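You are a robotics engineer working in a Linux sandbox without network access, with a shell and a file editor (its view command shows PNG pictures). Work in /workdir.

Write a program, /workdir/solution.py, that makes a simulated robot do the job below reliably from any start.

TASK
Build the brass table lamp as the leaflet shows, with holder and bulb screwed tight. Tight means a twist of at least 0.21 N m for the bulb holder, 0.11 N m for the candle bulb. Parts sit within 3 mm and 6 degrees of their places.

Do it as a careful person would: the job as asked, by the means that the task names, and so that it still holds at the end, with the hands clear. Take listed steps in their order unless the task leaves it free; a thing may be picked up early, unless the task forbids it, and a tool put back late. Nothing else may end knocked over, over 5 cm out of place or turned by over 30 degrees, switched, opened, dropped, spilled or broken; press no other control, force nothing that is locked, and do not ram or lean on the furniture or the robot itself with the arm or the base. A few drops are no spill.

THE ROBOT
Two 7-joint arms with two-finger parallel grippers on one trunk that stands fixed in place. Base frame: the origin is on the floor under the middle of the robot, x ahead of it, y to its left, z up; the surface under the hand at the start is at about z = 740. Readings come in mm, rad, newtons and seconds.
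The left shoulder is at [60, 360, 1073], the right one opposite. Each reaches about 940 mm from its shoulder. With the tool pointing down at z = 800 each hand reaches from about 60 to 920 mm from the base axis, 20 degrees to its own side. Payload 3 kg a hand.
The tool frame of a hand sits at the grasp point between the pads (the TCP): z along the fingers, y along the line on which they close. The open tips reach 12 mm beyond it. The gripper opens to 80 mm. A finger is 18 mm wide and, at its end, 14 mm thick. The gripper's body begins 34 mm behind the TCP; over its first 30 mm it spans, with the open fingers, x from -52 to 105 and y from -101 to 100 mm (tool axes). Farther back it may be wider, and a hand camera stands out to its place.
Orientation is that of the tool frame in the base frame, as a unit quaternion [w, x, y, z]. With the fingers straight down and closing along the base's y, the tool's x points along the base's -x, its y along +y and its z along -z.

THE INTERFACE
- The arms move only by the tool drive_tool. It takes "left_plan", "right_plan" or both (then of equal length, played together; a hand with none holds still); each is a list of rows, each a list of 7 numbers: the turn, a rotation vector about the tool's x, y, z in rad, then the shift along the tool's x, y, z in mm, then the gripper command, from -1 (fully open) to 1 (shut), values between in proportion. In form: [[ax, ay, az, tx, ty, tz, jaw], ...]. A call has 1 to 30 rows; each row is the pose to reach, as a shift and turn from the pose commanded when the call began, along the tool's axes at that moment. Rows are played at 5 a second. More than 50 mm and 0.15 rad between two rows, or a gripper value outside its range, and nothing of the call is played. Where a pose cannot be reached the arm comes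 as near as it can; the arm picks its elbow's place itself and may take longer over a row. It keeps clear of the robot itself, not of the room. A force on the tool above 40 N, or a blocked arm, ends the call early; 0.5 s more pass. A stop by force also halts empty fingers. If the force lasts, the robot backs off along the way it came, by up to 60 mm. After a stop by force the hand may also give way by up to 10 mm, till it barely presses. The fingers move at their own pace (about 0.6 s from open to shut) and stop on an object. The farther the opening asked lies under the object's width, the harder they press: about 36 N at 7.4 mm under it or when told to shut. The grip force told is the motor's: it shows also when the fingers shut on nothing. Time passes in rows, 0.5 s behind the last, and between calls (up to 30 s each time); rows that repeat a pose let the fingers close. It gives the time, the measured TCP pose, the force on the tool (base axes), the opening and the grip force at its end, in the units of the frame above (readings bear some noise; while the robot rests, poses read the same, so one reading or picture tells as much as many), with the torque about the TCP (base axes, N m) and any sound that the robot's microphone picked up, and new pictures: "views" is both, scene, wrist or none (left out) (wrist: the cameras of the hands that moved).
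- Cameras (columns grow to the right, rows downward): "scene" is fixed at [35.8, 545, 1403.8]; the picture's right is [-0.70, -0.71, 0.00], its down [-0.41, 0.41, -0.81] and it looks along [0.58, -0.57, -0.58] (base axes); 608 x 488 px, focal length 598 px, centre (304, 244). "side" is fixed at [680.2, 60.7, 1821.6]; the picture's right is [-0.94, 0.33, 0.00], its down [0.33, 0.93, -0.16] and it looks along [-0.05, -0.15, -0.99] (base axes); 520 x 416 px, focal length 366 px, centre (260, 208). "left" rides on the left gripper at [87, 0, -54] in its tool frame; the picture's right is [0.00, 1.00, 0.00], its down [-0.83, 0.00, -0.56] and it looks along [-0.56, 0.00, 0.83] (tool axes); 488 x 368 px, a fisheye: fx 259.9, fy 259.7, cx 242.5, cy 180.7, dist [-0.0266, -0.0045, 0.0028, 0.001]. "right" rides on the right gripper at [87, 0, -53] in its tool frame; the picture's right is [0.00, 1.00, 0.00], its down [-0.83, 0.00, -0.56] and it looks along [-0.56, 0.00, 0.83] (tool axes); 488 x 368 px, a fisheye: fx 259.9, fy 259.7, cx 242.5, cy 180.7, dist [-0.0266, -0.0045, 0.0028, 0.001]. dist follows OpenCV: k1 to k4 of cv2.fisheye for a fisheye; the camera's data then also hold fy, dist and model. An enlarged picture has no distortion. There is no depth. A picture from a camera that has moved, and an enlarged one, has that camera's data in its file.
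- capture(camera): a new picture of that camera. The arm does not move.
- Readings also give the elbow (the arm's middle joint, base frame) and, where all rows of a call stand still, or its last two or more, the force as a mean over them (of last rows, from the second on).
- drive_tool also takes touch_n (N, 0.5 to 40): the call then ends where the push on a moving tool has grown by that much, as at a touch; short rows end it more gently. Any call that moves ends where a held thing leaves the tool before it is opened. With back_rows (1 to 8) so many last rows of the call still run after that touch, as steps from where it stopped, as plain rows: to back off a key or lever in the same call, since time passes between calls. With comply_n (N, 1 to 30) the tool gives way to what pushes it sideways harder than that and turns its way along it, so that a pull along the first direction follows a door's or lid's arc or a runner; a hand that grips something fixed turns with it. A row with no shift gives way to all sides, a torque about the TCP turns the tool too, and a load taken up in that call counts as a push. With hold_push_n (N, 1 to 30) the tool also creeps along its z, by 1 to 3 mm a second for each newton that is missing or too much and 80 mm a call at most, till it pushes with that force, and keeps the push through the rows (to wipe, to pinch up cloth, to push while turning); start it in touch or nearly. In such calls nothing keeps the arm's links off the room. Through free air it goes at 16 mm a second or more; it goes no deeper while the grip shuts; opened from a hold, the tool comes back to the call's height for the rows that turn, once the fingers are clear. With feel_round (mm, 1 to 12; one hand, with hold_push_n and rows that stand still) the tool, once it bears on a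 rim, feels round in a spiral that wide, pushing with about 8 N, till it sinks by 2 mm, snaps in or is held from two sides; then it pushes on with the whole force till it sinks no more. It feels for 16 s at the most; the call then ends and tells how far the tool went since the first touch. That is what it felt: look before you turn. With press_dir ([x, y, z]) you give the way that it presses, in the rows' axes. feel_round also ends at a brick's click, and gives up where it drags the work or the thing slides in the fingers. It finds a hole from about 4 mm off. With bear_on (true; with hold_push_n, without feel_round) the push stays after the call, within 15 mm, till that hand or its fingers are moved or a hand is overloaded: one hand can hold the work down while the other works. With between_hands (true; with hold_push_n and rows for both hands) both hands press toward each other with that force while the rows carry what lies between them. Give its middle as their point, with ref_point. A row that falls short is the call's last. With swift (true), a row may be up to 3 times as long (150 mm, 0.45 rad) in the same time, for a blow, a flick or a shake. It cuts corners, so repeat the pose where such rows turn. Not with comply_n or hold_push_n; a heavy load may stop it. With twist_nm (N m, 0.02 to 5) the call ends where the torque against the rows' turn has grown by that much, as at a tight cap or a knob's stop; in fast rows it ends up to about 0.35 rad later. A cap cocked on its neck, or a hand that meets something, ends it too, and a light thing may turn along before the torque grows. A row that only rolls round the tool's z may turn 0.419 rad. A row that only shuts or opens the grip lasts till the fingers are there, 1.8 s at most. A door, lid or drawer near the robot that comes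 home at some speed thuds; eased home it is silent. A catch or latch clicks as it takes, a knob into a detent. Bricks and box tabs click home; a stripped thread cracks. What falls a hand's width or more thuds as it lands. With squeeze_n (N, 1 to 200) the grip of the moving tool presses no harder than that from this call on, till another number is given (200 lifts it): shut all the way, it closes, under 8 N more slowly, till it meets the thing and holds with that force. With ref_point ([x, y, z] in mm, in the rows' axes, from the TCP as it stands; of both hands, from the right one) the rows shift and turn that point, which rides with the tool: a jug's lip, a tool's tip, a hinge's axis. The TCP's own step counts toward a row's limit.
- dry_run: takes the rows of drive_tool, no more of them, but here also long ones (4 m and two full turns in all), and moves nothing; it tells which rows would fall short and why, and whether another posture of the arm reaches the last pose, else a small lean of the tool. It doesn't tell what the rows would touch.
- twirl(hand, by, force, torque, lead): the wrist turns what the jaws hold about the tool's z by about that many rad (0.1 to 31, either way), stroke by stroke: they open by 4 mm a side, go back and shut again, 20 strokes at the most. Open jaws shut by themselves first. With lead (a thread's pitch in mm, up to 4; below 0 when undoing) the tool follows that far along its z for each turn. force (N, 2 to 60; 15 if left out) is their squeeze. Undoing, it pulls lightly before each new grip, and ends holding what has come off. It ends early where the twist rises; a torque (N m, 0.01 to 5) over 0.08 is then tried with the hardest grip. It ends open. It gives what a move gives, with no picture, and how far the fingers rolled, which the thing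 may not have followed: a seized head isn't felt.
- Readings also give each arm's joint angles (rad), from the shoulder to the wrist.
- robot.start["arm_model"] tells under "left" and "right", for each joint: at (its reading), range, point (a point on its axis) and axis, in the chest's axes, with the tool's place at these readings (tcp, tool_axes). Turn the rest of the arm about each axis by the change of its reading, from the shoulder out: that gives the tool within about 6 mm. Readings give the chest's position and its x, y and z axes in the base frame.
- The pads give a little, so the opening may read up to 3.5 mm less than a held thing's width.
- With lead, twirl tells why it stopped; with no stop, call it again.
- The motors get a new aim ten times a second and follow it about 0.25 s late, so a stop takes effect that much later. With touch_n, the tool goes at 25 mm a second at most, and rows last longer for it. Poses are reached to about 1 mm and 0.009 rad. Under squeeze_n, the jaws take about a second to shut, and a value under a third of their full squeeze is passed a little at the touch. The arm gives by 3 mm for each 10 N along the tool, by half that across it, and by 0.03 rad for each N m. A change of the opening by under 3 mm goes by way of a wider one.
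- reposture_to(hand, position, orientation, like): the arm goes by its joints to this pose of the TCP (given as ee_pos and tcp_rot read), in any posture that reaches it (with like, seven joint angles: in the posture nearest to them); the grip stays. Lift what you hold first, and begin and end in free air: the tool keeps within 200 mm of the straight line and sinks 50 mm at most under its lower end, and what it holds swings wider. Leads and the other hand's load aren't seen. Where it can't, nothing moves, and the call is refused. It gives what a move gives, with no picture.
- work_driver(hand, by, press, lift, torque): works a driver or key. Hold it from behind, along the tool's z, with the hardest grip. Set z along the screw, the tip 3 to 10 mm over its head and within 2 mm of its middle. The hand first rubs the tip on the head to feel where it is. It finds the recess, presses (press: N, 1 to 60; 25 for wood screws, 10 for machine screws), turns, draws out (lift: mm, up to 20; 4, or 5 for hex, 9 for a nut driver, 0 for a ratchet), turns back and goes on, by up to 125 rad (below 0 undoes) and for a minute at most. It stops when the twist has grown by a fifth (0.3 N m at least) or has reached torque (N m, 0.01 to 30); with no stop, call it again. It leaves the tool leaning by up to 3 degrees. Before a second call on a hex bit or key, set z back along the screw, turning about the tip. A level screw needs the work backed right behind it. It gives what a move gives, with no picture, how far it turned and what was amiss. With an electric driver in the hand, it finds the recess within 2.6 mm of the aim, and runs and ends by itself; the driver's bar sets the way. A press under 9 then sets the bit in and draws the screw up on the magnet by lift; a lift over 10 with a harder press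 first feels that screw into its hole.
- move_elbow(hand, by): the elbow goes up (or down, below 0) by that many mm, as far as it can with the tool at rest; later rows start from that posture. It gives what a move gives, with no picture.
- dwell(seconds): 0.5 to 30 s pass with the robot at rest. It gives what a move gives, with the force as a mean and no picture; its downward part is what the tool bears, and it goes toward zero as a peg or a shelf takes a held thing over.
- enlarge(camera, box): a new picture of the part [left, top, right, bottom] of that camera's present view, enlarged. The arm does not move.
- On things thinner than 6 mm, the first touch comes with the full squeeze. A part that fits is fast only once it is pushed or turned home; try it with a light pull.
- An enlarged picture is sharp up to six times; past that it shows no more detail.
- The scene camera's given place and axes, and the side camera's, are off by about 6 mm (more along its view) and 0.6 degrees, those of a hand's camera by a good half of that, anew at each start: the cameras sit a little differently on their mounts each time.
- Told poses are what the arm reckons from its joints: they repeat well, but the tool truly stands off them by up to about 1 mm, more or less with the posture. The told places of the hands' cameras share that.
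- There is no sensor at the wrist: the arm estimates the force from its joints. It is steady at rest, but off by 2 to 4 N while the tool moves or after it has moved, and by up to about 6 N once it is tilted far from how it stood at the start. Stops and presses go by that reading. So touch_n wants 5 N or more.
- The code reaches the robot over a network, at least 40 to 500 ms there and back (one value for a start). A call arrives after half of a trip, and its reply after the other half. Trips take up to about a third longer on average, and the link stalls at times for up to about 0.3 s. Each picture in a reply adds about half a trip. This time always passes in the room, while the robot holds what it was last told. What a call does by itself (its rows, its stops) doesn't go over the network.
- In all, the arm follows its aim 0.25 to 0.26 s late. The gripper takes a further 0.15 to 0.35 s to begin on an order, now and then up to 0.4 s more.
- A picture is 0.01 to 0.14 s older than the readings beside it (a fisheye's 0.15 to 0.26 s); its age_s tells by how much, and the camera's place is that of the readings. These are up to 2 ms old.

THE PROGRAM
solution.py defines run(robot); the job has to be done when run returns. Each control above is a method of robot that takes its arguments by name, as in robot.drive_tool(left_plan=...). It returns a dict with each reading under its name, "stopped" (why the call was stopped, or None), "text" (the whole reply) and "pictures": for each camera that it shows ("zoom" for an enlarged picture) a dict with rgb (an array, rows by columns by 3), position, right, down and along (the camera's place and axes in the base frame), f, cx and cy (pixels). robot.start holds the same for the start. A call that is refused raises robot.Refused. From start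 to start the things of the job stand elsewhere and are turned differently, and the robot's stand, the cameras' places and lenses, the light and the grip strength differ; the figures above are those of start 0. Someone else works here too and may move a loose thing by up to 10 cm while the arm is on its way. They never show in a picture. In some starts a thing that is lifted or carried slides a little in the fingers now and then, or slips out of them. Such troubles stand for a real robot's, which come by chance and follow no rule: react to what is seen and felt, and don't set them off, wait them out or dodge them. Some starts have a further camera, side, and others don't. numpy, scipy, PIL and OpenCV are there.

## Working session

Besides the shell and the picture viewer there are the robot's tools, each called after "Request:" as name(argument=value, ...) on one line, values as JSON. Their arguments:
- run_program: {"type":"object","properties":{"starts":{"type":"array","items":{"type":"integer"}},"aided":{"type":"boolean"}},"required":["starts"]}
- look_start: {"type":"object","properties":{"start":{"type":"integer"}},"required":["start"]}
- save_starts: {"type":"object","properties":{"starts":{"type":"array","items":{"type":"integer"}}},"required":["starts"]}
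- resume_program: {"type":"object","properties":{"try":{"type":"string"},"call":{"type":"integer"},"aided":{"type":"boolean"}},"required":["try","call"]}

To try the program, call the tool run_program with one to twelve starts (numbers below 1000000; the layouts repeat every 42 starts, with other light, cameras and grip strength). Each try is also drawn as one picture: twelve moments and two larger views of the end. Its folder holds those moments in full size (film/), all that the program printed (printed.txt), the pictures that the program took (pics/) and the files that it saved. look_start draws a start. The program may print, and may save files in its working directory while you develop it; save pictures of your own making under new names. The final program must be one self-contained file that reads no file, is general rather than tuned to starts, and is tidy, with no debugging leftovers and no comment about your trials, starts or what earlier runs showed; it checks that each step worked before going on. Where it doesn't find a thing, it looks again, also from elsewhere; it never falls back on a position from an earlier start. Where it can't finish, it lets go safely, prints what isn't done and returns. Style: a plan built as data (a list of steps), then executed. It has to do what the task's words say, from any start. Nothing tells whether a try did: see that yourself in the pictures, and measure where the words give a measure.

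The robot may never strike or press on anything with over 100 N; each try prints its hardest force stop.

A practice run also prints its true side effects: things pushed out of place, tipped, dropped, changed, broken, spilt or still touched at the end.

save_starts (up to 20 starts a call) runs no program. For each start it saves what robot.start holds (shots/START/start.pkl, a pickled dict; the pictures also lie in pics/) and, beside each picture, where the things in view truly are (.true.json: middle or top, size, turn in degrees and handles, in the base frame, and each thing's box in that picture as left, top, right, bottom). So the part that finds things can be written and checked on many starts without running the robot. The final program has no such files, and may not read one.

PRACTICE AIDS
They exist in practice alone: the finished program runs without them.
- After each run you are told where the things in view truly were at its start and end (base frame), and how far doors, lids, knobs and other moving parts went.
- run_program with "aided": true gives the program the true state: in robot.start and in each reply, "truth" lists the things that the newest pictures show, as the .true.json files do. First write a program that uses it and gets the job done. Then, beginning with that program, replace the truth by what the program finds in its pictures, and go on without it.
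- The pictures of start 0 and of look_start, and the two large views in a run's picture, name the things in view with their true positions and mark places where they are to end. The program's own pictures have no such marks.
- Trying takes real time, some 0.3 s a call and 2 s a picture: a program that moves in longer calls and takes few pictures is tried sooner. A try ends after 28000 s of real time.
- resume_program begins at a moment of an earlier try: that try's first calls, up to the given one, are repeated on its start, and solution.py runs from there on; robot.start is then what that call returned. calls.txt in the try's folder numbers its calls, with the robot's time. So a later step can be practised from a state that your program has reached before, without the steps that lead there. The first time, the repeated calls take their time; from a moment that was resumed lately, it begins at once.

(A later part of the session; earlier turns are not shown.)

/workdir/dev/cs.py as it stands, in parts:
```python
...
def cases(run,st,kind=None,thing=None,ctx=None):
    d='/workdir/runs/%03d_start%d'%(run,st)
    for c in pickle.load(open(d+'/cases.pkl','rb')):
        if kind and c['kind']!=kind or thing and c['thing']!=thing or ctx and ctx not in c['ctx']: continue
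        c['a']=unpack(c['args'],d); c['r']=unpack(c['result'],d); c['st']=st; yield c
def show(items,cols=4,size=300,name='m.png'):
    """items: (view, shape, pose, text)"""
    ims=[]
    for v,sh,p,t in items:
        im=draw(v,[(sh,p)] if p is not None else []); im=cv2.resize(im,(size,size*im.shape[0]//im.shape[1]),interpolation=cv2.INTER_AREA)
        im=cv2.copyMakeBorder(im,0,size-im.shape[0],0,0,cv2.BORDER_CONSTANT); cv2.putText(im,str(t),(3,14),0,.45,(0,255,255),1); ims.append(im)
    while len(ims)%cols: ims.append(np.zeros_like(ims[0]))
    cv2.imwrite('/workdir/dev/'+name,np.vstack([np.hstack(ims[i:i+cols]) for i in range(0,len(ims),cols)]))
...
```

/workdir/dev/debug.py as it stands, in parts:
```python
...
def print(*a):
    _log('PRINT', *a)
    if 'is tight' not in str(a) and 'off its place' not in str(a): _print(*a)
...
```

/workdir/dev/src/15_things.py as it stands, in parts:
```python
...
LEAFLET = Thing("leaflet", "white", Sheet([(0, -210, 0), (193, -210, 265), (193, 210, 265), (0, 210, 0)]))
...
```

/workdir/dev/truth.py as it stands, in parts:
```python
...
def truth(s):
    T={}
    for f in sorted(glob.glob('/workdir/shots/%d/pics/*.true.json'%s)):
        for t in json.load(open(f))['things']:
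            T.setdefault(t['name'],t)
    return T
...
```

```bash
cd /workdir/dev/src; cat 60_work.py 70_run.py
```

```text
# --------------------------------------------------------------------------- the work

@dataclass(frozen=True)
class Thread:
    lead: float             # mm a turn
    play: float             # how far above its seat the part stands before it is turned
    tight: float            # the twist that the task asks for, N m
    nudge: float            # degrees by which it is tightened between two readings


@dataclass(frozen=True)
class Step:
    title: str
    action: object
    part: Thing = None
    seat: float = 0.0       # height of the part's lower end over the table, in the finished lamp
    thread: Thread = None


class Workshop:
    """The two hands, what is known of the worktop, and the things that can be done there."""

    def __init__(self, robot):
        self.link = Link(robot)
        self.hands = [Hand(self.link, "left", 1), Hand(self.link, "right", -1)]
        self.poses = {}         # where each thing is that is known and not in a hand
        self.lamp = [FOOT]      # what the lamp consists of so far
        self.shunned = []       # tool poses in which the present part could not be taken
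        self.delivered = False  # whether the present part was last known to be over the lamp

    # Getting about

    def obstacles(self):
        return Obstacles(self.poses)

    def make_way(self, hand):
        self.park(next(other for other in self.hands if other is not hand))

    def go(self, hand, goal):
        self.make_way(hand)
        hand.travel(self.obstacles().route(hand, goal))

    def reaches(self, hand, stations):
        self.make_way(hand)
        return hand.can_pass(stations)

    def park(self, hand):
        if np.linalg.norm(hand.pose.p - hand.rest.p) > 10:
            hand.travel(self.obstacles().route(hand, hand.rest))

    def nearest_hand(self, point):
        return min(self.hands, key=lambda hand: np.linalg.norm(point - hand.shoulder))

    def busy_hand(self):
        return max(self.hands, key=lambda hand: np.linalg.norm(hand.pose.p - hand.rest.p))

    def laden_hand(self):
        return next((hand for hand in self.hands if hand.grip), None)

    # Looking

    def screens(self, thing, hand=None):
        """The solids that may hide a thing."""
        solids = [(other.shape, pose) for other, pose in self.poses.items()
                  if other is not thing and isinstance(other.shape, Solid)
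                  and np.linalg.norm((pose.p - self.poses[thing].p)[:2]) < 200]
        return solids + ([(hand.grip.part.shape, hand.pose * hand.grip.held)] if hand and hand.grip else [])

    def choose_view(self, hand, thing, options):
        """The best of some tool poses from which to look at a thing, or None."""
        obstacles, lens = self.obstacles(), hand.view(hand.lens)
        points = self.poses[thing].outward(thing.shape.corners)
        screens = [] if thing is FOOT else self.screens(thing)

        def extra(pose):
            if np.isinf(hand.strain(pose)) or obstacles.gaps(hand, pose, hand.gap, hand.grip).min() < 12:
                return np.inf
            lens.tool = pose
            seen = lens.sees(points, lens.project(points))
            for solid, place in screens + ([(hand.grip.part.shape, pose * hand.grip.held)] if hand.grip else []):
                seen &= ~solid.hides(place.inward(points), place.inward(lens.camera.p))
            return hand.strain(pose) + 20 * (1 - seen.mean()) ** 2

        return first_in_reach(cheapest(options, extra), lambda pose: self.reaches(hand, [pose]))

    def look_round(self, hand, thing, sides, point=None):
        """Bring the hand's camera to look at a thing from some sides in turn, pausing at each."""
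        point = self.poses[thing].outward(thing.shape.middle) if point is None else point
        if hand.yaw(hand.pose) > hand.easy_yaw(point):
            sides = sides[::-1]
        for side in sides:
            yaws = [(abs(off) / 30, side + off) for off in (-30, -15, 0, 15, 30)]
            pose = self.choose_view(hand, thing, viewpoints(hand, point, yaws))
            if pose:
                self.go(hand, pose)
                yield

    def outline(self, *things):
        return np.vstack([self.poses[thing].outward(thing.shape.corners) for thing in things])

    def survey(self):
        """Wide pictures of the whole worktop."""
        views = []
        for hand in sorted(self.hands, key=lambda hand: -np.linalg.norm(hand.pose.p - hand.rest.p)):
            for x, y, pitch in SURVEY:
                R = pointing(0, turn(Y * np.radians(pitch)) @ -Z)
                self.go(hand, Pose([x, y * hand.side, 1140] - R @ hand.camera.mount.p, R))
                views.append(hand.wide_view())
            if hand.camera.grey is None:
                hand.camera.grey = table_grey(views[-len(SURVEY):])
        return views

    def middle(self, thing):
        return self.poses[thing].outward(thing.shape.middle)

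    def covers(self, thing, points):
        """Whether these places are taken by a thing, or hidden behind it if it is the leaflet."""
        if thing is LEAFLET:
            x, y, _ = np.moveaxis(self.poses[thing].inward(points), -1, 0)
            return (x > 0) & (np.abs(y) < 215 + 0.5 * x)
        return np.linalg.norm((points - self.middle(thing))[..., :2], axis=-1) < thing.shape.radius

    def search(self, views, thing, near=None, anywhere=False):
        """Where wide views show a thing, best first; as a rule not where others are known to be."""
        solids = [other for other in self.poses if isinstance(other.shape, Solid)]
        others = [LEAFLET] if anywhere or isinstance(thing.shape, Sheet) else [LEAFLET, *solids]

        def allowed(points):
            room = np.ones(points.shape[:-1], bool)
            for other in others:
                if other is not thing and other in self.poses:
                    room &= ~self.covers(other, points)
            return room if near is None else room & (np.linalg.norm((points - near)[..., :2], axis=-1) < 140)

        fits = [fit for fit in sightings(views, thing, allowed)
                if fit.score > 0.1 and allowed(fit.pose.outward(thing.shape.middle))]
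        if fits and isinstance(thing.shape, Sheet):
            return [Fit(fit_pose(views, thing.shape, fits[0].pose, COARSE, standing(TABLE)).pose, fits[0].score)]
        return fits

    def note(self, thing, pose):
        """Record where a thing is; what is mounted on the foot goes with it."""
        if thing is FOOT:
            pose = Pose.along([*pose.p[:2], TABLE], Z)
            for part in self.lamp[1:]:
                self.poses[part] = self.poses[part].shifted(pose.p - self.poses[FOOT].p)
        self.poses[thing] = pose

    def find_missing(self, views, things):
        for thing in things:
            if thing not in self.poses:
                for fit in self.search(views, thing)[:1]:
                    self.note(thing, fit.pose)

    def recheck(self, views, things):
        """Follow those things that wide views no longer show where they were."""
        for thing in things:
            pose = self.poses[thing]
            middle = pose.outward(thing.shape.middle)[None]
            if sum(view.sees(middle, view.project(middle))[0] for view in views) >= min(len(views), 2):
                score = match_outline(views, thing, [pose], 5)[0].score
                for fit in self.search(views, thing, middle[0])[:1] if score < 0.3 else []:
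                    if fit.score > score + 0.15:
                        self.note(thing, fit.pose)

    def unmounted(self, but=None):
        return [thing for thing in self.poses if thing is not but and thing not in self.lamp[1:]]

    def on_lamp(self, part):
        return part in self.poses and np.linalg.norm((self.middle(part) - self.poses[FOOT].p)[:2]) < 15

    def confirm(self, part, pose):
        """Look closely at a place where a part may be. Tell whether it is there, and note how it lies."""
        self.poses[part] = pose
        place = self.middle(part)
        rivals = [other for other in self.unmounted(but=part) if other.holds and self.covers(other, place)]
        rivals = {other: self.poses.pop(other) for other in rivals}
        hand, close, wide = self.nearest_hand(place), [], []
        reach = np.linalg.norm([part.shape.radius, part.shape.middle[2]])
        for _ in self.look_round(hand, part, (-85, 0, 85)):
            close.append(hand.close_view(place + reach * np.vstack([np.eye(3), -np.eye(3)]), 15))
            wide.append(hand.wide_view())
        screens = self.screens(part)
        fits = {thing: identify(close, thing, place, screens) for thing in (part, *rivals) if close}
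        del self.poses[part]
        self.poses.update(rivals)
        if not fits or max(fits, key=lambda thing: fits[thing].score) is not part or fits[part].score < RECOGNISED:
            return False
        self.poses = {thing: known for thing, known in self.poses.items() if thing not in rivals}
        self.poses[part] = fits[part].pose
        self.recheck(wide, [thing for thing in self.unmounted(but=part)
                            if np.linalg.norm(self.middle(thing) - place) < 330])
        return True

    def locate(self, part):
        """Find out exactly where a loose part is: where it was last seen, or else anywhere."""
        if self.on_lamp(part) or (part in self.poses and self.confirm(part, self.poses[part])):
            return
        views, tried = self.survey(), []
        self.recheck(views, self.unmounted())
        for anywhere in (False, True):
            for fit in self.search(views, part, anywhere=anywhere):
                place = fit.pose.outward(part.shape.middle)
                if all(np.linalg.norm(place - other) > 15 for other in tried):
                    tried.append(place)
                    if self.confirm(part, fit.pose):
                        return self.find_missing(views, [other for other in PARTS if other not in self.lamp])
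        raise Trouble(f"the {part.name} is not to be seen")

    def calibrate(self, hand):
        """Find the camera's true place on the hand from how it sees the foot from several sides."""
        views = [hand.close_view(self.outline(FOOT), 15) for _ in self.look_round(hand, FOOT, (-110, -55, 0, 55, 110))]
        fits = []
        for view in views:
            fit = fit_pose([view], FOOT.shape, self.poses[FOOT], (8, 6, 4, 3, 2, 1.5, 1, 1), standing(TABLE, 0.1))
            fits.append(fit_pose([view], FOOT.shape, fit.pose, FINE[2:], free))
        good = [(view, fit.pose) for view, fit in zip(views, fits) if fit.score > 0.3]
        if len(good) < 3:
            raise Trouble("the foot is not to be seen")
        hand.camera.mount = fit_mount(*zip(*good))
        self.note(FOOT, fit_pose(views, FOOT.shape, self.poses[FOOT], (8, 6) + ROUGH + FINE, standing(TABLE)).pose)

    def get_bearings(self, step):
        """Set up the cameras and find out where everything is."""
        self.poses.clear()
        self.find_missing(self.survey(), (LEAFLET, FOOT))
        if FOOT not in self.poses:
            raise Trouble("the foot is not to be seen")
        for hand in self.hands[::-1]:
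            self.calibrate(hand)
        views = self.survey()
        self.poses.pop(LEAFLET, None)
        self.find_missing(views, (LEAFLET, PARTS_BOARD, PEG_BOARD, *PARTS))

    # Taking parts and putting them down

    def grasp(self, part, goals):
        """Grip a part whose pose is known in a way that suits the first possible of some goals.

        Give the hand that holds it, or None if there is no such way.
        """
        obstacles, pose = self.obstacles(), self.poses[part]
        picks = (choose_pick(self.hands, part, pose, goal, obstacles, self.shunned, self.reaches) for goal in goals)
        hand, grip, tool = next(filter(None, picks), (None,) * 3)
        if not hand:
            return None
        hand.open(grip.opening)
        self.go(hand, tool.shifted(28 * Z))
        view = hand.close_view(self.outline(part), 10)
        fit = fit_pose([view], part.shape, pose, ROUGH + FINE, keeping(pose), self.screens(part))
        if fit.score < 0.25 or np.linalg.norm(fit.pose.p - pose.p) > 5:
            raise Trouble(f"the {part.name} is not where it was")
        tool = tool.shifted((fit.pose.p - pose.p) * [1, 1, 0])
        hand.move(tool.shifted(24 * Z))
        self.shunned.append(tool)
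        if hand.sink(tool) > 2:
            raise Trouble(f"the fingers met something beside the {part.name}")
        hand.settle(tool)
        hand.shut(grip, part.squeeze)
        self.shunned.clear()
        del self.poses[part]
        return hand

    def take(self, part, goals):
        hand = self.grasp(part, goals)
        if hand:
            hand.move(hand.pose.shifted(25 * Z), 10)
        return hand

    def make_room(self, part):
        """Move aside the nearest loose part, which keeps the fingers from this one."""
        tree = cKDTree(self.poses[part].outward(part.shape.skin))
        loose = [other for other in self.unmounted(but=part) if other.holds and not self.on_lamp(part)]
        for other in sorted(loose, key=lambda other: tree.query(self.outline(other))[0].min())[:2]:
            self.locate(other)
            hand = self.take(other, table_goals(other, self.obstacles(), self.poses[other].p))
            if hand:
                return self.put_down(hand)
        raise Trouble(f"there is no way to take the {part.name}")

    def measure_grip(self, hand):
        """See how the part really sits in the fingers."""
        part, tool = hand.grip.part, hand.pose
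        expected = tool * hand.grip.held
        fit = fit_held([hand.close_view(expected.outward(part.shape.corners), 8)], part.shape, expected, tool)
        if fit.score > 0.2:
            hand.grip = replace(hand.grip, held=tool.inverse() * fit.pose)

    def choose_placing(self, hand, goal):
        ranked = goal.placings(hand, hand.grip, self.obstacles())
        return first_in_reach(ranked, lambda pose: self.reaches(hand, goal.stations(hand.grip, pose)))

    def let_go(self, hand):
        """Open the fingers and rise clear of the part."""
        part = hand.grip.part
        self.poses[part] = hand.pose * hand.grip.held
        hand.open(hand.grip.opening)
        hand.move(hand.pose.shifted(40 * Z), 12)

    def put_down(self, hand):
        """Put the held part on a free place of the table."""
        for goal in table_goals(hand.grip.part, self.obstacles(), hand.pose.p):
            pose = self.choose_placing(hand, goal)
            if pose:
                target = pose * hand.grip.held
                self.go(hand, pose.shifted(goal.hover * Z))
                self.measure_grip(hand)
                pose = hand.holding_at(target)
                hand.move(pose.shifted(10 * Z))
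                if hand.sink(pose.shifted(-3 * Z)) > 9:
                    raise Trouble(f"the {hand.grip.part.name} met something above the table")
                return self.let_go(hand)
        raise Trouble(f"there is no place to put the {hand.grip.part.name} down")

    # Mounting parts

    def seat(self, step):
        return self.poses[FOOT].shifted(step.seat * Z)

    def lamp_goal(self, step):
        top = self.outline(*self.lamp)[:, 2].max()
        return Goal([(0, self.seat(step))], top + 20 - TABLE - step.seat, 3.5 if step.thread else 95,
                    ROD_TOP - step.seat if step.part in RINGS else 0, tuple(self.lamp))

    def fetch(self, step):
        """Get the step's part into a hand that can mount it as it holds it.

        Give that hand and the pose in which it is to hold the part over the lamp.
        """
        part = step.part
        for _ in range(8):
            hand, goal = self.laden_hand(), self.lamp_goal(step)
            if not hand:
                self.locate(part)
                goals = [self.lamp_goal(step), *table_goals(part, self.obstacles(), self.poses[part].p)]
                if not self.take(part, goals):
                    self.make_room(part)
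                continue
            suits = hand.grip.part is part and (hand.grip.axial or not step.thread)
            pose = suits and self.choose_placing(hand, goal)
            if pose:
                return hand, goal.stations(hand.grip, pose)[0]
            self.put_down(hand)
        raise Trouble(f"no grip on the {part.name} suits")

    def note_foot(self, views, hand=None):
        """Note where close views show the foot; look for it all over the worktop if they do not."""
        fit = fit_pose(views, FOOT.shape, self.poses[FOOT], (8, 6) + ROUGH + FINE, standing(TABLE),
                       self.screens(FOOT, hand))
        if fit.score < 0.3:
            self.recheck(self.survey(), self.unmounted())
            raise Trouble("the foot is not where it was")
        self.note(FOOT, fit.pose)

    def measure_foot(self, hand, hover):
        """See exactly where the foot is, from as near to the hovering pose as the hand's load allows."""
        aside = unit(np.cross(Z, hover.R[:, 0] + hover.axis))
        options = [(abs(shift) / 60, hover.shifted(shift * aside)) for shift in (0, -100, 100, -160, 160)]
        options += viewpoints(hand, self.poses[FOOT].p + 50 * Z, [(2, yaw) for yaw in range(-90, 91, 45)])
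        self.go(hand, self.choose_view(hand, FOOT, options) or hover)
        self.note_foot([hand.close_view(self.outline(FOOT), 10)], hand)

    def lower_onto_lamp(self, step):
        """Bring the step's part over the lamp and lower it as far as it goes. Give the hand that holds it."""
        hand, hover = self.fetch(step)
        goal, foot = self.lamp_goal(step), self.poses[FOOT].p
        self.delivered = True
        self.measure_foot(hand, hover)
        self.go(hand, hover.shifted(self.poses[FOOT].p - foot))
        self.measure_grip(hand)
        if step.thread and not hand.grip.axial:
            raise Trouble(f"the {step.part.name} sits askew in the fingers")
        seated = hand.holding_at(self.seat(step))
        rise = step.thread.play if step.thread else goal.rise(hand.grip)
        end = seated.shifted((rise if rise and not step.thread else rise - 3) * Z)
        hand.settle(seated.shifted((goal.hover - 14) * Z))
        hand.sink(end)
        if hand.pose.p[2] > seated.p[2] + rise + 2.5:
            hand.feel_in()
            hand.sink(Pose(np.r_[hand.pose.p[:2], end.p[2]], hand.pose.R))
        if hand.pose.p[2] > seated.p[2] + rise + 2.5:
            raise Trouble(f"the {step.part.name} does not go down into place")
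        return hand

    def offset(self, step):
        """By how many millimetres and degrees the step's part is off its place."""
        pose = self.poses[step.part]
        seated = self.seat(step).outward(step.part.shape.middle)
        return np.linalg.norm(self.middle(step.part) - seated), angle(pose.axis, Z)

    def inspect(self, step):
        """See where on the lamp the step's part is, if it is there at all. Tell whether it is in place."""
        part, hand, views = step.part, self.busy_hand(), []
        point = self.poses[FOOT].p + 0.6 * (step.seat + part.shape.height) * Z
        for sides in ((-45, 45), (-100, 0, 100)):
            self.poses[part] = self.seat(step)
            for _ in self.look_round(hand, part, sides, point):
                views.append(hand.close_view(self.outline(FOOT, part), 10))
            self.note_foot(views)
            fit = fit_mounted(views, part.shape, self.seat(step), self.screens(part))
            self.poses[part] = fit.pose
            off, lean = self.offset(step)
            if fit.score > RECOGNISED and off < 2.4 and lean < 4.5:
                self.poses[part] = self.seat(step)
                return True
        if fit.score < RECOGNISED or not self.on_lamp(part):
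            del self.poses[part]
        return False

    def recall(self, step):
        """Look at the lamp if an attempt may have left the step's part there. Tell whether it is in place."""
        placed = self.delivered and not self.laden_hand() and self.inspect(step)
        self.delivered = False
        return placed

    def accept(self, step):
        self.lamp.append(step.part)
        self.delivered = False

    def put_on(self, step):
        if not self.recall(step):
            self.let_go(self.lower_onto_lamp(step))
            if not self.inspect(step):
                raise Trouble(f"the {step.part.name} is not in its place")
        self.accept(step)

    def on_thread(self, step):
        return self.on_lamp(step.part) and self.offset(step)[0] < step.thread.play + 2.5

    def screw_in(self, step):
        part, thread = step.part, step.thread
        self.recall(step)
        self.delivered = self.on_thread(step)
        hand = self.grasp(part, [self.lamp_goal(step)]) if self.delivered else self.lower_onto_lamp(step)
        if not hand:
            raise Trouble(f"there is no way to grip the {part.name} on the lamp")
        grip, self.poses[part] = hand.grip, hand.pose * hand.grip.held
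        if not any(hand.twirl(15, thread.lead, thread.tight + 0.04) for _ in range(3)):
            raise Trouble(f"the {part.name} does not come home")
        twist = hand.tighten(grip, thread.nudge, thread.tight + 0.25)
        self.let_go(hand)
        if twist < thread.tight + 0.05 or not self.inspect(step):
            raise Trouble(f"the {part.name} is not tight in its place")
        print(f"The {part.name} is tight at {twist:.2f} N m.")
        self.accept(step)

    def clear_away(self, step=None):
        for hand in self.hands:
            self.park(hand)

    # Carrying out the plan

    def back_off(self):
        """After a trouble, raise the hands clear of the things."""
        for hand in self.hands:
            if hand.pose.p[2] < 1000:
                hand.follow(hand.way(hand.pose, hand.pose.shifted(max(900 - hand.pose.p[2], 30) * Z), 20))

    def do(self, step):
        """Carry out a step, trying again after a trouble. Tell whether it is done."""
        for attempt in range(8):
            try:
                if attempt:
                    self.back_off()
                step.action(self, step)
                return True
            except Trouble as trouble:
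                print(f"{step.title}: {trouble}.")
        return False

    def give_up(self):
        """Put down whatever is held and take the hands away."""
        for _ in range(3):
            with suppress(Trouble):
                self.back_off()
                if self.laden_hand():
                    self.put_down(self.laden_hand())
                return self.clear_away()


PLAN = [
    Step("Find the foot and the parts", Workshop.get_bearings),
    Step("Slide the collar onto the rod", Workshop.put_on, COLLAR, 24),
    Step("Slide the column on, narrow end up", Workshop.put_on, COLUMN, 46),
    Step("Slide the bead on", Workshop.put_on, BEAD, 102),
    Step("Slide the sleeve on", Workshop.put_on, SLEEVE, 128),
    Step("Slide the cup on, open side up", Workshop.put_on, CUP, 148),
    Step("Screw the bulb holder tight", Workshop.screw_in, HOLDER, 152, Thread(1.25, 4.7, 0.21, 2.0)),
    Step("Screw the bulb tight", Workshop.screw_in, BULB, 176, Thread(2.9, 11.0, 0.11, 1.5)),
    Step("Stand the chimney in the cup", Workshop.put_on, CHIMNEY, 152),
    Step("Set the shade on the chimney", Workshop.put_on, SHADE, 194),
    Step("Take the hands away", Workshop.clear_away),
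]


def run(robot):
    workshop = Workshop(robot)
    for number, step in enumerate(PLAN):
        if not workshop.do(step):
            workshop.give_up()
            print("Not done: " + "; ".join(left.title for left in PLAN[number:]) + ".")
            return
    print("The lamp is built.")
```

```bash
cd /workdir/dev; cat debug.py cs.py sim.py t24.py lg.sh build.sh dv.py fake.py truth.py
```

```text
# ================= development logging (not part of the final program)
import pickle, time, traceback, functools
np.set_printoptions(precision=1, suppress=True, linewidth=200)
_D = dict(n=0, t=0, truth={}, cases=[], depth=0, log=None, ctx=[])
_NAMES = {'foot': 'lamp foot', 'collar': 'lamp collar', 'column': 'fluted column', 'bead': 'china bead', 'sleeve': 'wooden sleeve', 'cup': 'brass cup', 'bulb': 'candle bulb', 'chimney': 'glass chimney', 'shade': 'pleated shade'}
_ALL = (FOOT, LEAFLET, PARTS_BOARD, PEG_BOARD) + PARTS
def _log(*a):
    if _D['log'] is None: _D['log'] = open('log.txt', 'w')
    _D['log'].write('%4d %6.1f ' % (_D['n'], _D['t']) + ' '.join(str(x) for x in a) + '\n'); _D['log'].flush()
_print = print
def print(*a):
    _log('PRINT', *a)
    if 'is tight' not in str(a) and 'off its place' not in str(a): _print(*a)
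def _tr(thing): return _D['truth'].get(_NAMES.get(thing.name, thing.name))
def _cmp(thing, pose):
    t = _tr(thing); m = pose.outward(thing.shape.middle)
    s = '%s at %s tilt %.1f' % (thing.name, m, angle(pose.axis, Z))
    return s + (' | err %s true tilt %s' % (m - t['centre'], t['tilt']) if t else '')
_call = Link.call
def call(self, control, **a):
    r = _call(self, control, **a)
    _D['n'] += 1; _D['t'] = r.get('time_s', _D['t'])
    for t in r.get('truth', []) or []: _D['truth'][t['name']] = t
    extra = ' | '.join(l for l in r['text'].split('\n') if l and not l.startswith(('left_', 'right_', 'chest', 'time_s', 'stops so far')) and 'joints allow' not in l)
    if control in ('drive_tool', 'twirl') and (extra or control == 'twirl' or 'hold_push_n' in a or 'squeeze_n' in a):
        h = a.get('hand') or ('left' if 'left_plan' in a else 'right')
        _log('  ', control, {k: v for k, v in a.items() if not k.endswith('plan') and k != 'views'}, r[h + '_ee_pos'], 'F', r[h + '_ft_force'], 'gap', r[h + '_finger_gap'], extra[:260])
    if control == 'dry_run' and 'every row' not in extra: _log('   dry', extra[:120])
    return r
Link.call = call
_view = Hand.view
def view(self, picture):
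    v = _view(self, picture)
    v.meta = dict(n=_D['n'], hand=self.name, pic={k: x for k, x in picture.items() if k != 'rgb'}, tool=(v.tool.p, v.tool.R), gap=v.gap, zoom='dist' not in picture)
    return v
Hand.view = view
def _pack(x):
    if isinstance(x, View): return ('View', dict(x.meta, mount=(x.source.mount.p, x.source.mount.R), grey=x.source.grey))
    if isinstance(x, Pose): return ('Pose', (x.p, x.R))
    if isinstance(x, Fit): return ('Fit', (x.pose.p, x.pose.R, x.score))
    if isinstance(x, Thing): return ('Thing', x.name)
    if isinstance(x, (Solid, Sheet)): return ('Shape', next(t.name for t in _ALL if t.shape is x))
    if isinstance(x, (list, tuple)): return ('List', [_pack(y) for y in x])
    return ('Raw', None if callable(x) else x)
def _spy(name):
    f = globals()[name]
    def g(*a):
        _D['depth'] += 1; t0 = time.process_time()
        try: r = f(*a)
        finally: _D['depth'] -= 1
        if _D['depth'] == 0:
            th = a[1] if isinstance(a[1], Thing) else next(t for t in _ALL if t.shape is a[1])
            _D['cases'].append(dict(kind=name, ctx=list(_D['ctx']), n=_D['n'], thing=th.name, args=_pack(a), result=_pack(r), truth=_tr(th)))
            best = r if isinstance(r, Fit) else (r[0] if r else None)
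            if name != 'match_outline' or best.score < 0.3:
                _log('  ', name, '%.1fs' % (time.process_time() - t0), *(['score %.2f' % best.score, _cmp(th, best.pose)] if best else [th.name, 'none']))
        return r
    globals()[name] = g
for _n in ('identify', 'fit_pose', 'sightings', 'match_outline', 'fit_held') + tuple(n for n in ('fit_mounted',) if n in globals()): _spy(_n)
def _trace(cls, name, after=None):
    f = getattr(cls, name)
    def g(self, *a, **k):
        _log(name, *[getattr(x, 'name', getattr(x, 'title', '')) for x in a]); _D['ctx'].append(name)
        try: r = f(self, *a, **k)
        finally: _D['ctx'].pop()
        if after: after(self, r, *a)
        return r
    setattr(cls, name, g)
def _held(self, r, hand):
    _log('   held', hand.grip.held.outward(hand.grip.part.shape.middle), 'axis deg', np.degrees(hand.grip.held.axis[:2]), 'gap', hand.gap, 'j', np.degrees(hand.reading('joint angles')).round())
for _n in ('do', 'survey', 'calibrate', 'confirm', 'grasp', 'make_room', 'put_down', 'measure_foot', 'inspect', 'back_off', 'let_go', 'recheck'): _trace(Workshop, _n)
_trace(Workshop, 'measure_grip', _held)
_trace(Hand, 'sink', lambda s, r, g: _log('   sunk', s.pose.p, 'short %.1f' % r, 'F', s.reading('ft_force')))
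_nudge = Hand.nudge
def nudge(self, d):
    r = _nudge(self, d); y = ''
    if self.grip and _D['truth']:
        self.link.call('capture', camera='scene'); y = 'part %s foot %s holder %s tool %.1f' % (_tr(self.grip.part)['yaw'], _tr(FOOT)['yaw'], _tr(HOLDER)['yaw'], self.yaw(self.pose))
    _log('   nudge', r, self.gap, y); return r
Hand.nudge = nudge
_choose = choose_pick
def choose_pick(hands, part, pose, goal, obstacles, *rest):
    t0 = time.process_time(); r = _choose(hands, part, pose, goal, obstacles, *rest)
    if r:
        h, g, tool = r
        _log('   pick %.1fs' % (time.process_time() - t0), h.name, tool.p, 'yaw %.0f lean %.0f' % (h.yaw(tool), angle(tool.axis, -Z)), 'held', g.held.outward(part.shape.middle), np.degrees(g.held.axis[:2]), 'open', g.opening, 'gaps', np.sort(obstacles.gaps(h, tool, g.opening))[:3])
    else: _log('   pick none %.1fs' % (time.process_time() - t0))
    return r
_run = run
def run(robot):
    for t in robot.start.get('truth', []) or []: _D['truth'][t['name']] = t
    try: _run(robot)
    except Exception:
        _log(traceback.format_exc()); _print('CRASH', traceback.format_exc()[-150:])
    finally:
        _log('end cpu %.0f' % time.process_time()); pickle.dump(_D['cases'], open('cases.pkl', 'wb'))
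# load the cases of a debug run
from dv import *
ALL={t.name:t for t in (FOOT,LEAFLET,PARTS_BOARD,PEG_BOARD)+PARTS}
@functools.cache
def picmap(d):
    ns=[int(l.split()[0]) for l in open(d+'/calls.txt') if l.split()[-1] in('capture','enlarge')]
    fs=sorted((f for f in glob.glob(d+'/pics/*.png') if '/000_' not in f),key=lambda f:int(os.path.basename(f).split('_')[0]))
    assert len(ns)==len(fs),(len(ns),len(fs)); return dict(zip(ns,fs))
def unpack(x,d):
    k,v=x
    if k=='View':
        f=[picmap(d)[v['n']]]
        pic=dict(v['pic'],rgb=cv2.imread(f[0])[:,:,::-1].copy())
        w=View(pic,Camera(Pose(*v['mount']),v['grey']),Pose(*v['tool']),v['gap']); w.hand=v['hand']; w.n=v['n']; w.file=f[0]; return w
    if k=='Pose': return Pose(*v)
    if k=='Fit': return Fit(Pose(*v[:2]),v[2])
    if k=='Thing': return ALL[v]
    if k=='Shape': return ALL[v].shape
    if k=='List': return [unpack(y,d) for y in v]
    return v
def cases(run,st,kind=None,thing=None,ctx=None):
    d='/workdir/runs/%03d_start%d'%(run,st)
    for c in pickle.load(open(d+'/cases.pkl','rb')):
        if kind and c['kind']!=kind or thing and c['thing']!=thing or ctx and ctx not in c['ctx']: continue
        c['a']=unpack(c['args'],d); c['r']=unpack(c['result'],d); c['st']=st; yield c
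def show(items,cols=4,size=300,name='m.png'):
    """items: (view, shape, pose, text)"""
    ims=[]
    for v,sh,p,t in items:
        im=draw(v,[(sh,p)] if p is not None else []); im=cv2.resize(im,(size,size*im.shape[0]//im.shape[1]),interpolation=cv2.INTER_AREA)
        im=cv2.copyMakeBorder(im,0,size-im.shape[0],0,0,cv2.BORDER_CONSTANT); cv2.putText(im,str(t),(3,14),0,.45,(0,255,255),1); ims.append(im)
    while len(ims)%cols: ims.append(np.zeros_like(ims[0]))
    cv2.imwrite('/workdir/dev/'+name,np.vstack([np.hstack(ims[i:i+cols]) for i in range(0,len(ims),cols)]))
R19=(0,2,3,4,5,9,16,18,22,25,32,36)
# crude stand-in for the robot: plays rows exactly, for offline planner checks
from fake import *
import sys
class Refused(Exception): pass
class Robot:
    Refused=Refused
    def __init__(s,st):
        s.start=start(st); s.r={k:v for k,v in s.start.items()}; s.t=0; s.width={'left':0,'right':0}
    def pose(s,h): return Pose(np.array(s.r[h+'_ee_pos'],float),Rotation.from_quat(np.roll(s.r[h+'_tcp_rot'],-1)).as_matrix())
    def drive_tool(s,left_plan=None,right_plan=None,**k):
        h,rows=('left',left_plan) if left_plan else ('right',right_plan); P=s.pose(h); last=Pose(np.zeros(3),np.eye(3))
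        assert 1<=len(rows)<=30
        for row in rows:
            Q=Pose(np.array(row[3:6]),turn(row[:3])); d=last.inverse()*Q
            assert np.linalg.norm(d.p)<48 and np.linalg.norm(rotvec(d.R))<0.145,(np.linalg.norm(d.p),np.linalg.norm(rotvec(d.R))); last=Q
        Q=P*last; s.r[h+'_ee_pos']=Q.p; s.r[h+'_tcp_rot']=np.roll(Rotation.from_matrix(Q.R).as_quat(),1); s.t+=.2*len(rows)+.7
        s.r[h+'_finger_gap']=s.w if row[6]==1 else 40*(1-row[6]); s.r['stopped']=None; s.r['text']=''; return dict(s.r)
    def dry_run(s,left_plan=None,right_plan=None): assert len(left_plan or right_plan)<=30; return {'text':'every row is in reach'}
LEAF={0:(934,98,-95),4:(897,-49,-89),5:(1028,201,-90),9:(941,-35,-99),22:(952,49,-79),31:(926,5,-89),36:(969,-64,-88),37:(1007,-87,-90),41:(1007,140,-90)}
def world(st):
    T=truth(st); 
    if 'leaflet' not in T and st in LEAF: T['leaflet']=dict(centre=[*LEAF[st][:2],873],yaw=LEAF[st][2])
    return {th:true_pose(th,T[n]) for th,n in NAMES.items() if n in T}
class W(Workshop):
    def locate(s,part):
        h=s.nearest_hand(s.poses[part].p); n=len(list(s.look_round(h,part,(-85,0,85))))
        if n<3: s.out.append('(%d views)'%n)
    def measure_grip(s,hand): pass
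    def take(s,part,goals):
        t0=time.time(); ob,pose=s.obstacles(),s.poses[part]
        for i,goal in enumerate(goals):
            r=choose_pick(s.hands,part,pose,goal,ob,[],s.reaches)
            if r: break
        else: s.out.append('%s:NONE'%part.name); return None
        hand,grip,tool=r; g=np.sort(ob.gaps(hand,tool,grip.opening))
        s.out.append('%s%s%s%s%s%s'%(part.name[-6:],'>%d'%i if i else '','/l%.0f'%angle(tool.axis,-Z) if angle(tool.axis,-Z)>1 else '','/f%.0f'%angle(grip.held.axis,-Z) if angle(grip.held.axis,-Z)>1 else '','/g%.0f'%g[0] if g[0]<3 else '','/%.0fs'%(time.time()-t0) if time.time()-t0>6 else '')+('/base' if grip.width==48 else ''))
        hand.open(grip.opening); s.go(hand,tool.shifted(28*Z)); hand.move(tool); del s.poses[part]; s.link.robot.w=grip.width; hand.shut(grip,30); hand.move(hand.pose.shifted(25*Z)); return hand
    def put_down(s,hand):
        for goal in table_goals(hand.grip.part,s.obstacles(),hand.pose.p):
            pose=s.choose_placing(hand,goal)
            if pose:
                s.go(hand,pose.shifted(25*Z)); hand.move(pose); s.out.append('down(%.0f,%.0f,l%.0f)'%(*pose.p[:2],angle(pose.axis,-Z))); return s.let_go(hand)
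        raise Trouble('no place')
    def measure_foot(s,hand,hover):
        aside=unit(np.cross(Z,hover.R[:,0]+hover.axis))
        options=[(abs(shift)/60,hover.shifted(shift*aside)) for shift in (0,-100,100,-160,160)]
        options+=viewpoints(hand,s.poses[FOOT].p+50*Z,[(2,yaw) for yaw in range(-90,91,45)])
        v=s.choose_view(hand,FOOT,options); d=np.linalg.norm(v.p-hover.p) if v else -1
        if d: s.out.append('[%.0f]'%d)
        s.go(hand,v or hover)
if __name__=='__main__':
  for st in map(int,sys.argv[1:]):
    R=Robot(st); w=W(R); w.poses=world(st); w.out=[]; t0=time.time()
    try:
        for step in PLAN[1:-1]:
            if step.part not in w.poses: continue
            hand=w.lower_onto_lamp(step); w.let_go(hand); w.poses[step.part]=w.seat(step); w.lamp.append(step.part)
            n=len(list(w.look_round(hand,step.part,(-45,45),w.poses[FOOT].p+.6*(step.seat+step.part.shape.height)*Z)))
            if n<2: w.out.append('(insp %d)'%n)
    except Trouble as e: w.out.append('TROUBLE %s'%e)
    print(st,' '.join(w.out),'sim %.0f cpu %.0f'%(R.t,time.time()-t0),flush=True)
from cs import *
def bounds(views):
    xs,ys=np.arange(150,1000,4.),np.arange(-800,801,4.)
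    grid=level_grid(xs,ys,TABLE); acc=0; w=1e-3
    for v in views:
        ev,s=v.shows('grey',grid); s=s*(((grid-v.camera.p)@v.camera.axis)>0)
        at=v.project(grid); im=np.log(v.sample(at,1)+4)-np.log(v.source.grey+4); s=cv2.erode(s,np.ones((5,5)))>.99
        acc=acc+np.dstack([np.linalg.norm(cv2.Sobel(im,-1,0,1),axis=-1),np.linalg.norm(cv2.Sobel(im,-1,1,0),axis=-1)])*s[...,None]; w=w+s
    g=acc/(w[...,None]+1)
    px=np.median(g[:,abs(ys)<450,0],1); py=np.median(g[(xs>400)&(xs<900),:,1],0)
    def pk(p,t,m):
        p=p*m; i=p.argmax(); q=p.copy(); q[max(i-5,0):i+6]=0; return '%d (%.2f/%.2f)'%(t[i],p[i],q.max())
    return pk(px,xs,xs<450),pk(py,ys,ys<-400),pk(py,ys,ys>400)
for st in R19:
    c=next(cases(19,st,'sightings','shade')); print(st,bounds(c['a'][0]))
for st in (13,15,20,26,31,37,41): print(st,bounds(survey_views(st)))
#!/bin/bash
# compact view of a run's log: lg.sh DIR [grep pattern]
sed -E 's/ ?(left|right) joints allow a turn[^]]*\]//; s/ ?\| stops so far[^|]*//; s/the force on the tool changed by as much as was asked.*/TOUCH/; s/ true tilt/ tt/; s/press_dir[^]]*\]//; s/  +/ /g; s/([0-9]\.[0-9]{2})[0-9]+/\1/g' $1/log.txt | grep -Ev "drive_tool \{[^}]*\} \[[^]]*\] F \[[^]]*\] gap [0-9.]+ ?$" | grep -E "${2:-.}" | cut -c1-${3:-170}
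#!/bin/bash
# ./build.sh [debug]  -> ../solution.py
cd /workdir/dev; cat src/*.py > ../solution.py
if [ -n "$1" ]; then cat debug.py >> ../solution.py; fi
python3 -m py_compile ../solution.py
# dev helpers: load the program's source and saved views
import glob,json,sys,os,time
sys.path.insert(0,'/workdir/dev')
exec(''.join(open(f).read() for f in sorted(glob.glob('/workdir/dev/src/*.py'))))
from truth import truth,start
from mont import mont
np.set_printoptions(precision=2,suppress=True,linewidth=170)
def _q(q): return Rotation.from_quat([q[1],q[2],q[3],q[0]]).as_matrix()
import functools
@functools.cache
def told_mount(st,h):
    S=start(st); d=S['pictures'][h]
    return Pose(np.array(S[h+'_ee_pos']),_q(S[h+'_tcp_rot'])).inverse()*Pose(np.array(d['position']),Rotation.from_matrix(np.array([d['right'],d['down'],d['along']]).T).as_matrix())
def loadview(path,hand=None,mount=None):
    d=json.load(open(path+'.json')); d['rgb']=cv2.imread(path+'.png')[:,:,::-1].copy(); s=d['state']
    if hand is None: hand=min(('left','right'),key=lambda h:abs(np.linalg.norm(np.array(s[h+'_ee_pos'])-d['position'])-102))
    tool=Pose(np.array(s[hand+'_ee_pos']),_q(s[hand+'_tcp_rot']))
    cam=Pose(np.array(d['position']),Rotation.from_matrix(np.array([d['right'],d['down'],d['along']]).T).as_matrix())
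    told=told_mount(int(path.split('_start')[1].split('/')[0]),hand)
    v=View(d,Camera(told) if mount is None else mount[hand],tool,s[hand+'_finger_gap']); v.hand=hand; v.state=s
    return v
def draw(view,items,k=1,box=None):
    im=cv2.resize(view.rgb[:,:,::-1],None,fx=k,fy=k,interpolation=cv2.INTER_CUBIC)
    for shape,pose in items:
        p,t=shape.edges(pose.inward(view.camera.p)); p=pose.outward(p); uv=view.project(p); ok=view.sees(p,uv)
        for q,o in zip(uv,ok):
            if abs(q).max()<1e4: cv2.circle(im,(int((q[0]*k-.5)*16),int((q[1]*k-.5)*16)),14,(0,0,255) if o else (255,128,0),-1,cv2.LINE_AA,4)
    return im
import pickle
def mounts(s):
    M=pickle.load(open('/workdir/dev/mounts.pkl','rb')); return {h:Camera(Pose(*M[s,h]) if (s,h) in M else told_mount(s,h)) for h in('left','right')}
def crop(view,im,shape,pose,k=1,size=400,pad=1.25):
    uv=view.project(pose.outward(shape.corners))*k; c=(uv.max(0)+uv.min(0))/2; w=(uv.max(0)-uv.min(0)).max()*pad
    A=np.array([[size/w,0,size/2-c[0]*size/w],[0,size/w,size/2-c[1]*size/w]]); return cv2.warpAffine(im,A,(size,size),flags=cv2.INTER_CUBIC)

def robust(match, reach):
    return np.sqrt(match.weights / (1 + (match.misses / (0.6 * reach)) ** 2))
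SURV={int(d.split('start')[1]):d for d in sorted(glob.glob('/workdir/runs/01[34]_start*'))}
def survey_views(s,pre='s'):
    M=mounts(s); vs=[loadview('%s/%s%d_%s'%(SURV[s],pre,i,h),h,M) for i in range(4) for h in('left','right')]
    for h in M: M[h].grey=table_grey([v for v in vs if v.hand==h])
    return vs
# offline check of the planner on the true layouts (no pictures, no dry_run)
from dv import *
NAMES={FOOT:'lamp foot',COLLAR:'lamp collar',COLUMN:'fluted column',BEAD:'china bead',SLEEVE:'wooden sleeve',CUP:'brass cup',HOLDER:'bulb holder',BULB:'candle bulb',CHIMNEY:'glass chimney',SHADE:'pleated shade',LEAFLET:'leaflet',PARTS_BOARD:'parts board',PEG_BOARD:'peg board'}
def true_pose(th,t):
    c=np.array(t['centre'],float)
    if isinstance(th.shape,Sheet):
        R=turn(Z*np.radians(t['yaw']+90)); return Pose(np.r_[(c-R@th.shape.middle)[:2],TABLE],R)
    if th is FOOT: return Pose.along([*c[:2],TABLE],Z)
    a=turn(heading(t['yaw'])*np.radians(t['tilt']))@Z if t['tilt']>45 else Z
    if t['tilt']>45: return th.shape.resting(a,c,TABLE if c[2]-th.shape.radius<745 else TABLE+10)
    return Pose.along(c-a*th.shape.height/2+(3*Z if t['tilt'] else 0),a)
import json,glob,pickle,os
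def truth(s):
    T={}
    for f in sorted(glob.glob('/workdir/shots/%d/pics/*.true.json'%s)):
        for t in json.load(open(f))['things']:
            T.setdefault(t['name'],t)
    return T
def start(s):
    return pickle.load(open('/workdir/shots/%d/start.pkl'%s,'rb'))
STARTS=sorted(int(d) for d in os.listdir('/workdir/shots'))
```

View /workdir/start0/pics/000_scene.png

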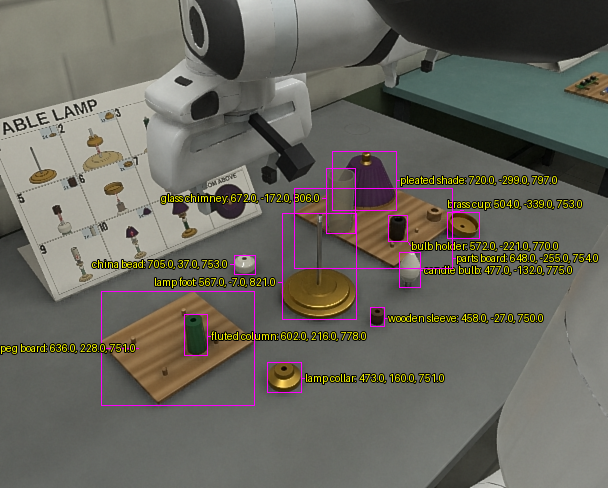

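```bash
cd /workdir/dev; export OMP_NUM_THREADS=1; python3 t24.py; ls ../runs/019_start2 | head; ls ../runs | tail -20
```

```text
0 ('422 (0.06/0.06)', '-660 (3.87/0.15)', '660 (4.47/0.23)')
2 ('434 (0.08/0.06)', '-656 (4.83/0.19)', '660 (5.54/0.30)')
3 ('282 (1.93/0.07)', '-760 (3.85/0.39)', '560 (5.69/2.59)')
4 ('418 (0.12/0.11)', '-660 (4.87/0.27)', '656 (5.15/0.35)')
5 ('330 (2.30/0.35)', '-560 (5.37/3.17)', '760 (4.93/0.10)')
9 ('338 (0.09/0.08)', '-760 (3.04/0.19)', '560 (4.21/1.91)')
16 ('406 (0.21/0.10)', '-608 (4.87/2.37)', '712 (4.54/0.22)')
18 ('446 (0.09/0.09)', '-708 (3.31/0.21)', '608 (4.33/2.19)')
22 ('410 (0.07/0.06)', '-608 (4.25/2.06)', '708 (5.37/0.28)')
25 ('414 (0.09/0.09)', '-656 (4.42/0.19)', '660 (4.82/0.36)')
32 ('438 (0.10/0.09)', '-708 (4.72/0.20)', '608 (5.44/2.23)')
36 ('282 (1.02/0.12)', '-708 (4.40/0.19)', '608 (5.84/2.72)')
13 ('378 (0.12/0.11)', '-608 (2.59/1.51)', '712 (5.23/0.33)')
15 ('410 (0.14/0.09)', '-596 (2.08/1.77)', '708 (4.30/0.29)')
20 ('422 (0.08/0.08)', '-608 (2.54/1.90)', '708 (5.38/0.39)')
26 ('374 (0.07/0.06)', '-708 (4.75/0.18)', '608 (4.80/2.16)')
31 ('398 (0.06/0.06)', '-756 (3.67/0.28)', '560 (4.76/2.15)')
37 ('286 (0.91/0.06)', '-716 (3.89/0.58)', '612 (4.06/1.94)')
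41 ('330 (0.95/0.14)', '-564 (3.94/2.64)', '764 (3.89/0.14)')
calls.txt
cases.pkl
film
film.png
log.txt
pics
printed.txt
solution.py
014_start5
014_start9
015_start2
016_start1
017_start0
017_start1
017_start3
018_start1
019_start0
019_start16
019_start18
019_start2
019_start22
019_start25
019_start3
019_start32
019_start36
019_start4
019_start5
019_start9
```

```bash
cd /workdir/dev; export OMP_NUM_THREADS=1; cat > t26.py <<'E'
from fake import *
import collections
R=collections.defaultdict(list)
for st in range(42):
    T=truth(st)
    for n,t in T.items(): R[n].append(list(t['centre'])+[t['yaw']])
for n,v in R.items():
    v=np.array(v,float); print('%-16s'%n,len(v),v.min(0),v.max(0))
E
python3 t26.py; ./lg.sh ../runs/019_start36 'leaflet|board' | head -20;  ./lg.sh ../runs/019_start32 'leaflet|board' | head -20
```

```text
lamp foot        42 [ 359. -105.  821. -178.] [720. 152. 821. 180.]
lamp collar      42 [ 344.  -68.  751. -178.] [842. 522. 761. 171.]
fluted column    42 [ 347.  -77.  753. -178.] [892. 414. 778. 170.]
china bead       42 [ 345.  -80.  753. -172.] [809. 439. 763. 165.]
wooden sleeve    42 [ 378. -143.  750. -179.] [784. 418. 760. 166.]
brass cup        42 [ 316. -492.  747. -174.] [823. 145. 757. 145.]
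glass chimney    42 [ 336. -416.  764. -178.] [854. 133. 806. 175.]
pleated shade    42 [ 509. -505.  792. -178.] [ 820. -128.  797.  174.]
bulb holder      42 [ 333. -413.  755. -179.] [843. 128. 770. 175.]
candle bulb      42 [ 401. -445.  775. -179.] [775.  16. 785. 172.]
parts board      41 [ 545. -360.  754.  -97.] [755. -65. 754. -80.]
peg board        42 [ 469.   96.  751. -105.] [700. 350. 751. -76.]
leaflet          15 [ 837. -133.  873. -100.] [957. 148. 873. -80.]
 18 29.6 sightings 1.0s score 0.57 leaflet at [932. -64. 872.5] tilt 0.0 | err [-37. 0. -0.5] tt 0
 18 29.6 fit_pose 0.0s score 0.26 leaflet at [954.1 -60.1 872.5] tilt 0.0 | err [-14.9 3.9 -0.5] tt 0
 68 111.8 sightings 1.3s score 0.52 leaflet at [920. 18. 872.5] tilt 0.0 | err [-49. 82. -0.5] tt 0
 68 111.8 fit_pose 0.1s score 0.08 leaflet at [930.6 17.1 872.5] tilt 0.0 | err [-38.4 81.1 -0.5] tt 0
 68 111.8 sightings 0.5s score 0.64 parts board at [ 708. -248. 750.] tilt 0.0 | err [ 2. 4. -4.] tt 0
 68 111.8 fit_pose 0.1s score 0.82 parts board at [ 704.6 -251.4 750. ] tilt 0.0 | err [-1.4 0.6 -4. ] tt 0
 68 111.8 sightings 0.4s score 0.90 peg board at [650. 146. 750.] tilt 0.0 | err [ 0. -4. -1.] tt 0
 68 111.8 fit_pose 0.1s score 0.93 peg board at [648.7 149.5 750. ] tilt 0.0 | err [-1.3 -0.5 -1. ] tt 0
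 18 27.8 sightings 1.2s score 0.55 leaflet at [894. 2. 872.5] tilt 0.0 | err [-56. 16. -0.5] tt 0
 18 27.8 fit_pose 0.0s score 0.13 leaflet at [908.7 7.3 872.5] tilt 0.0 | err [-41.3 21.3 -0.5] tt 0
 69 109.0 sightings 1.4s score 0.55 leaflet at [920. -12. 872.5] tilt 0.0 | err [-30. 2. -0.5] tt 0
 69 109.0 fit_pose 0.0s score 0.67 leaflet at [951.9 -14.2 872.5] tilt 0.0 | err [ 1.9 -0.2 -0.5] tt 0
 69 109.0 sightings 0.5s score 0.53 parts board at [560. 158. 750.] tilt 0.0 | err [-64. 417. -4.] tt 0
 69 109.0 fit_pose 0.1s score 0.48 parts board at [555.5 172. 750. ] tilt 0.0 | err [-68.5 431. -4. ] tt 0
 69 109.0 sightings 0.3s score 0.90 peg board at [602. 148. 750.] tilt 0.0 | err [ 2. -2. -1.] tt 0
 69 109.0 fit_pose 0.1s score 0.91 peg board at [599.9 149. 750. ] tilt 0.0 | err [-0.1 -1. -1. ] tt 0
```

```bash
cd /workdir/dev; export OMP_NUM_THREADS=1; cat > t27.py <<'E'
from cs import *
for st in (36,):
    cs=list(cases(19,st,'fit_pose','leaflet')); c=cs[-1]; vs=c['a'][0]
    show([(v,LEAFLET.shape,c['r'].pose,'') for v in vs],4,380)
E
python3 t27.py
```

```text
(no output)
```

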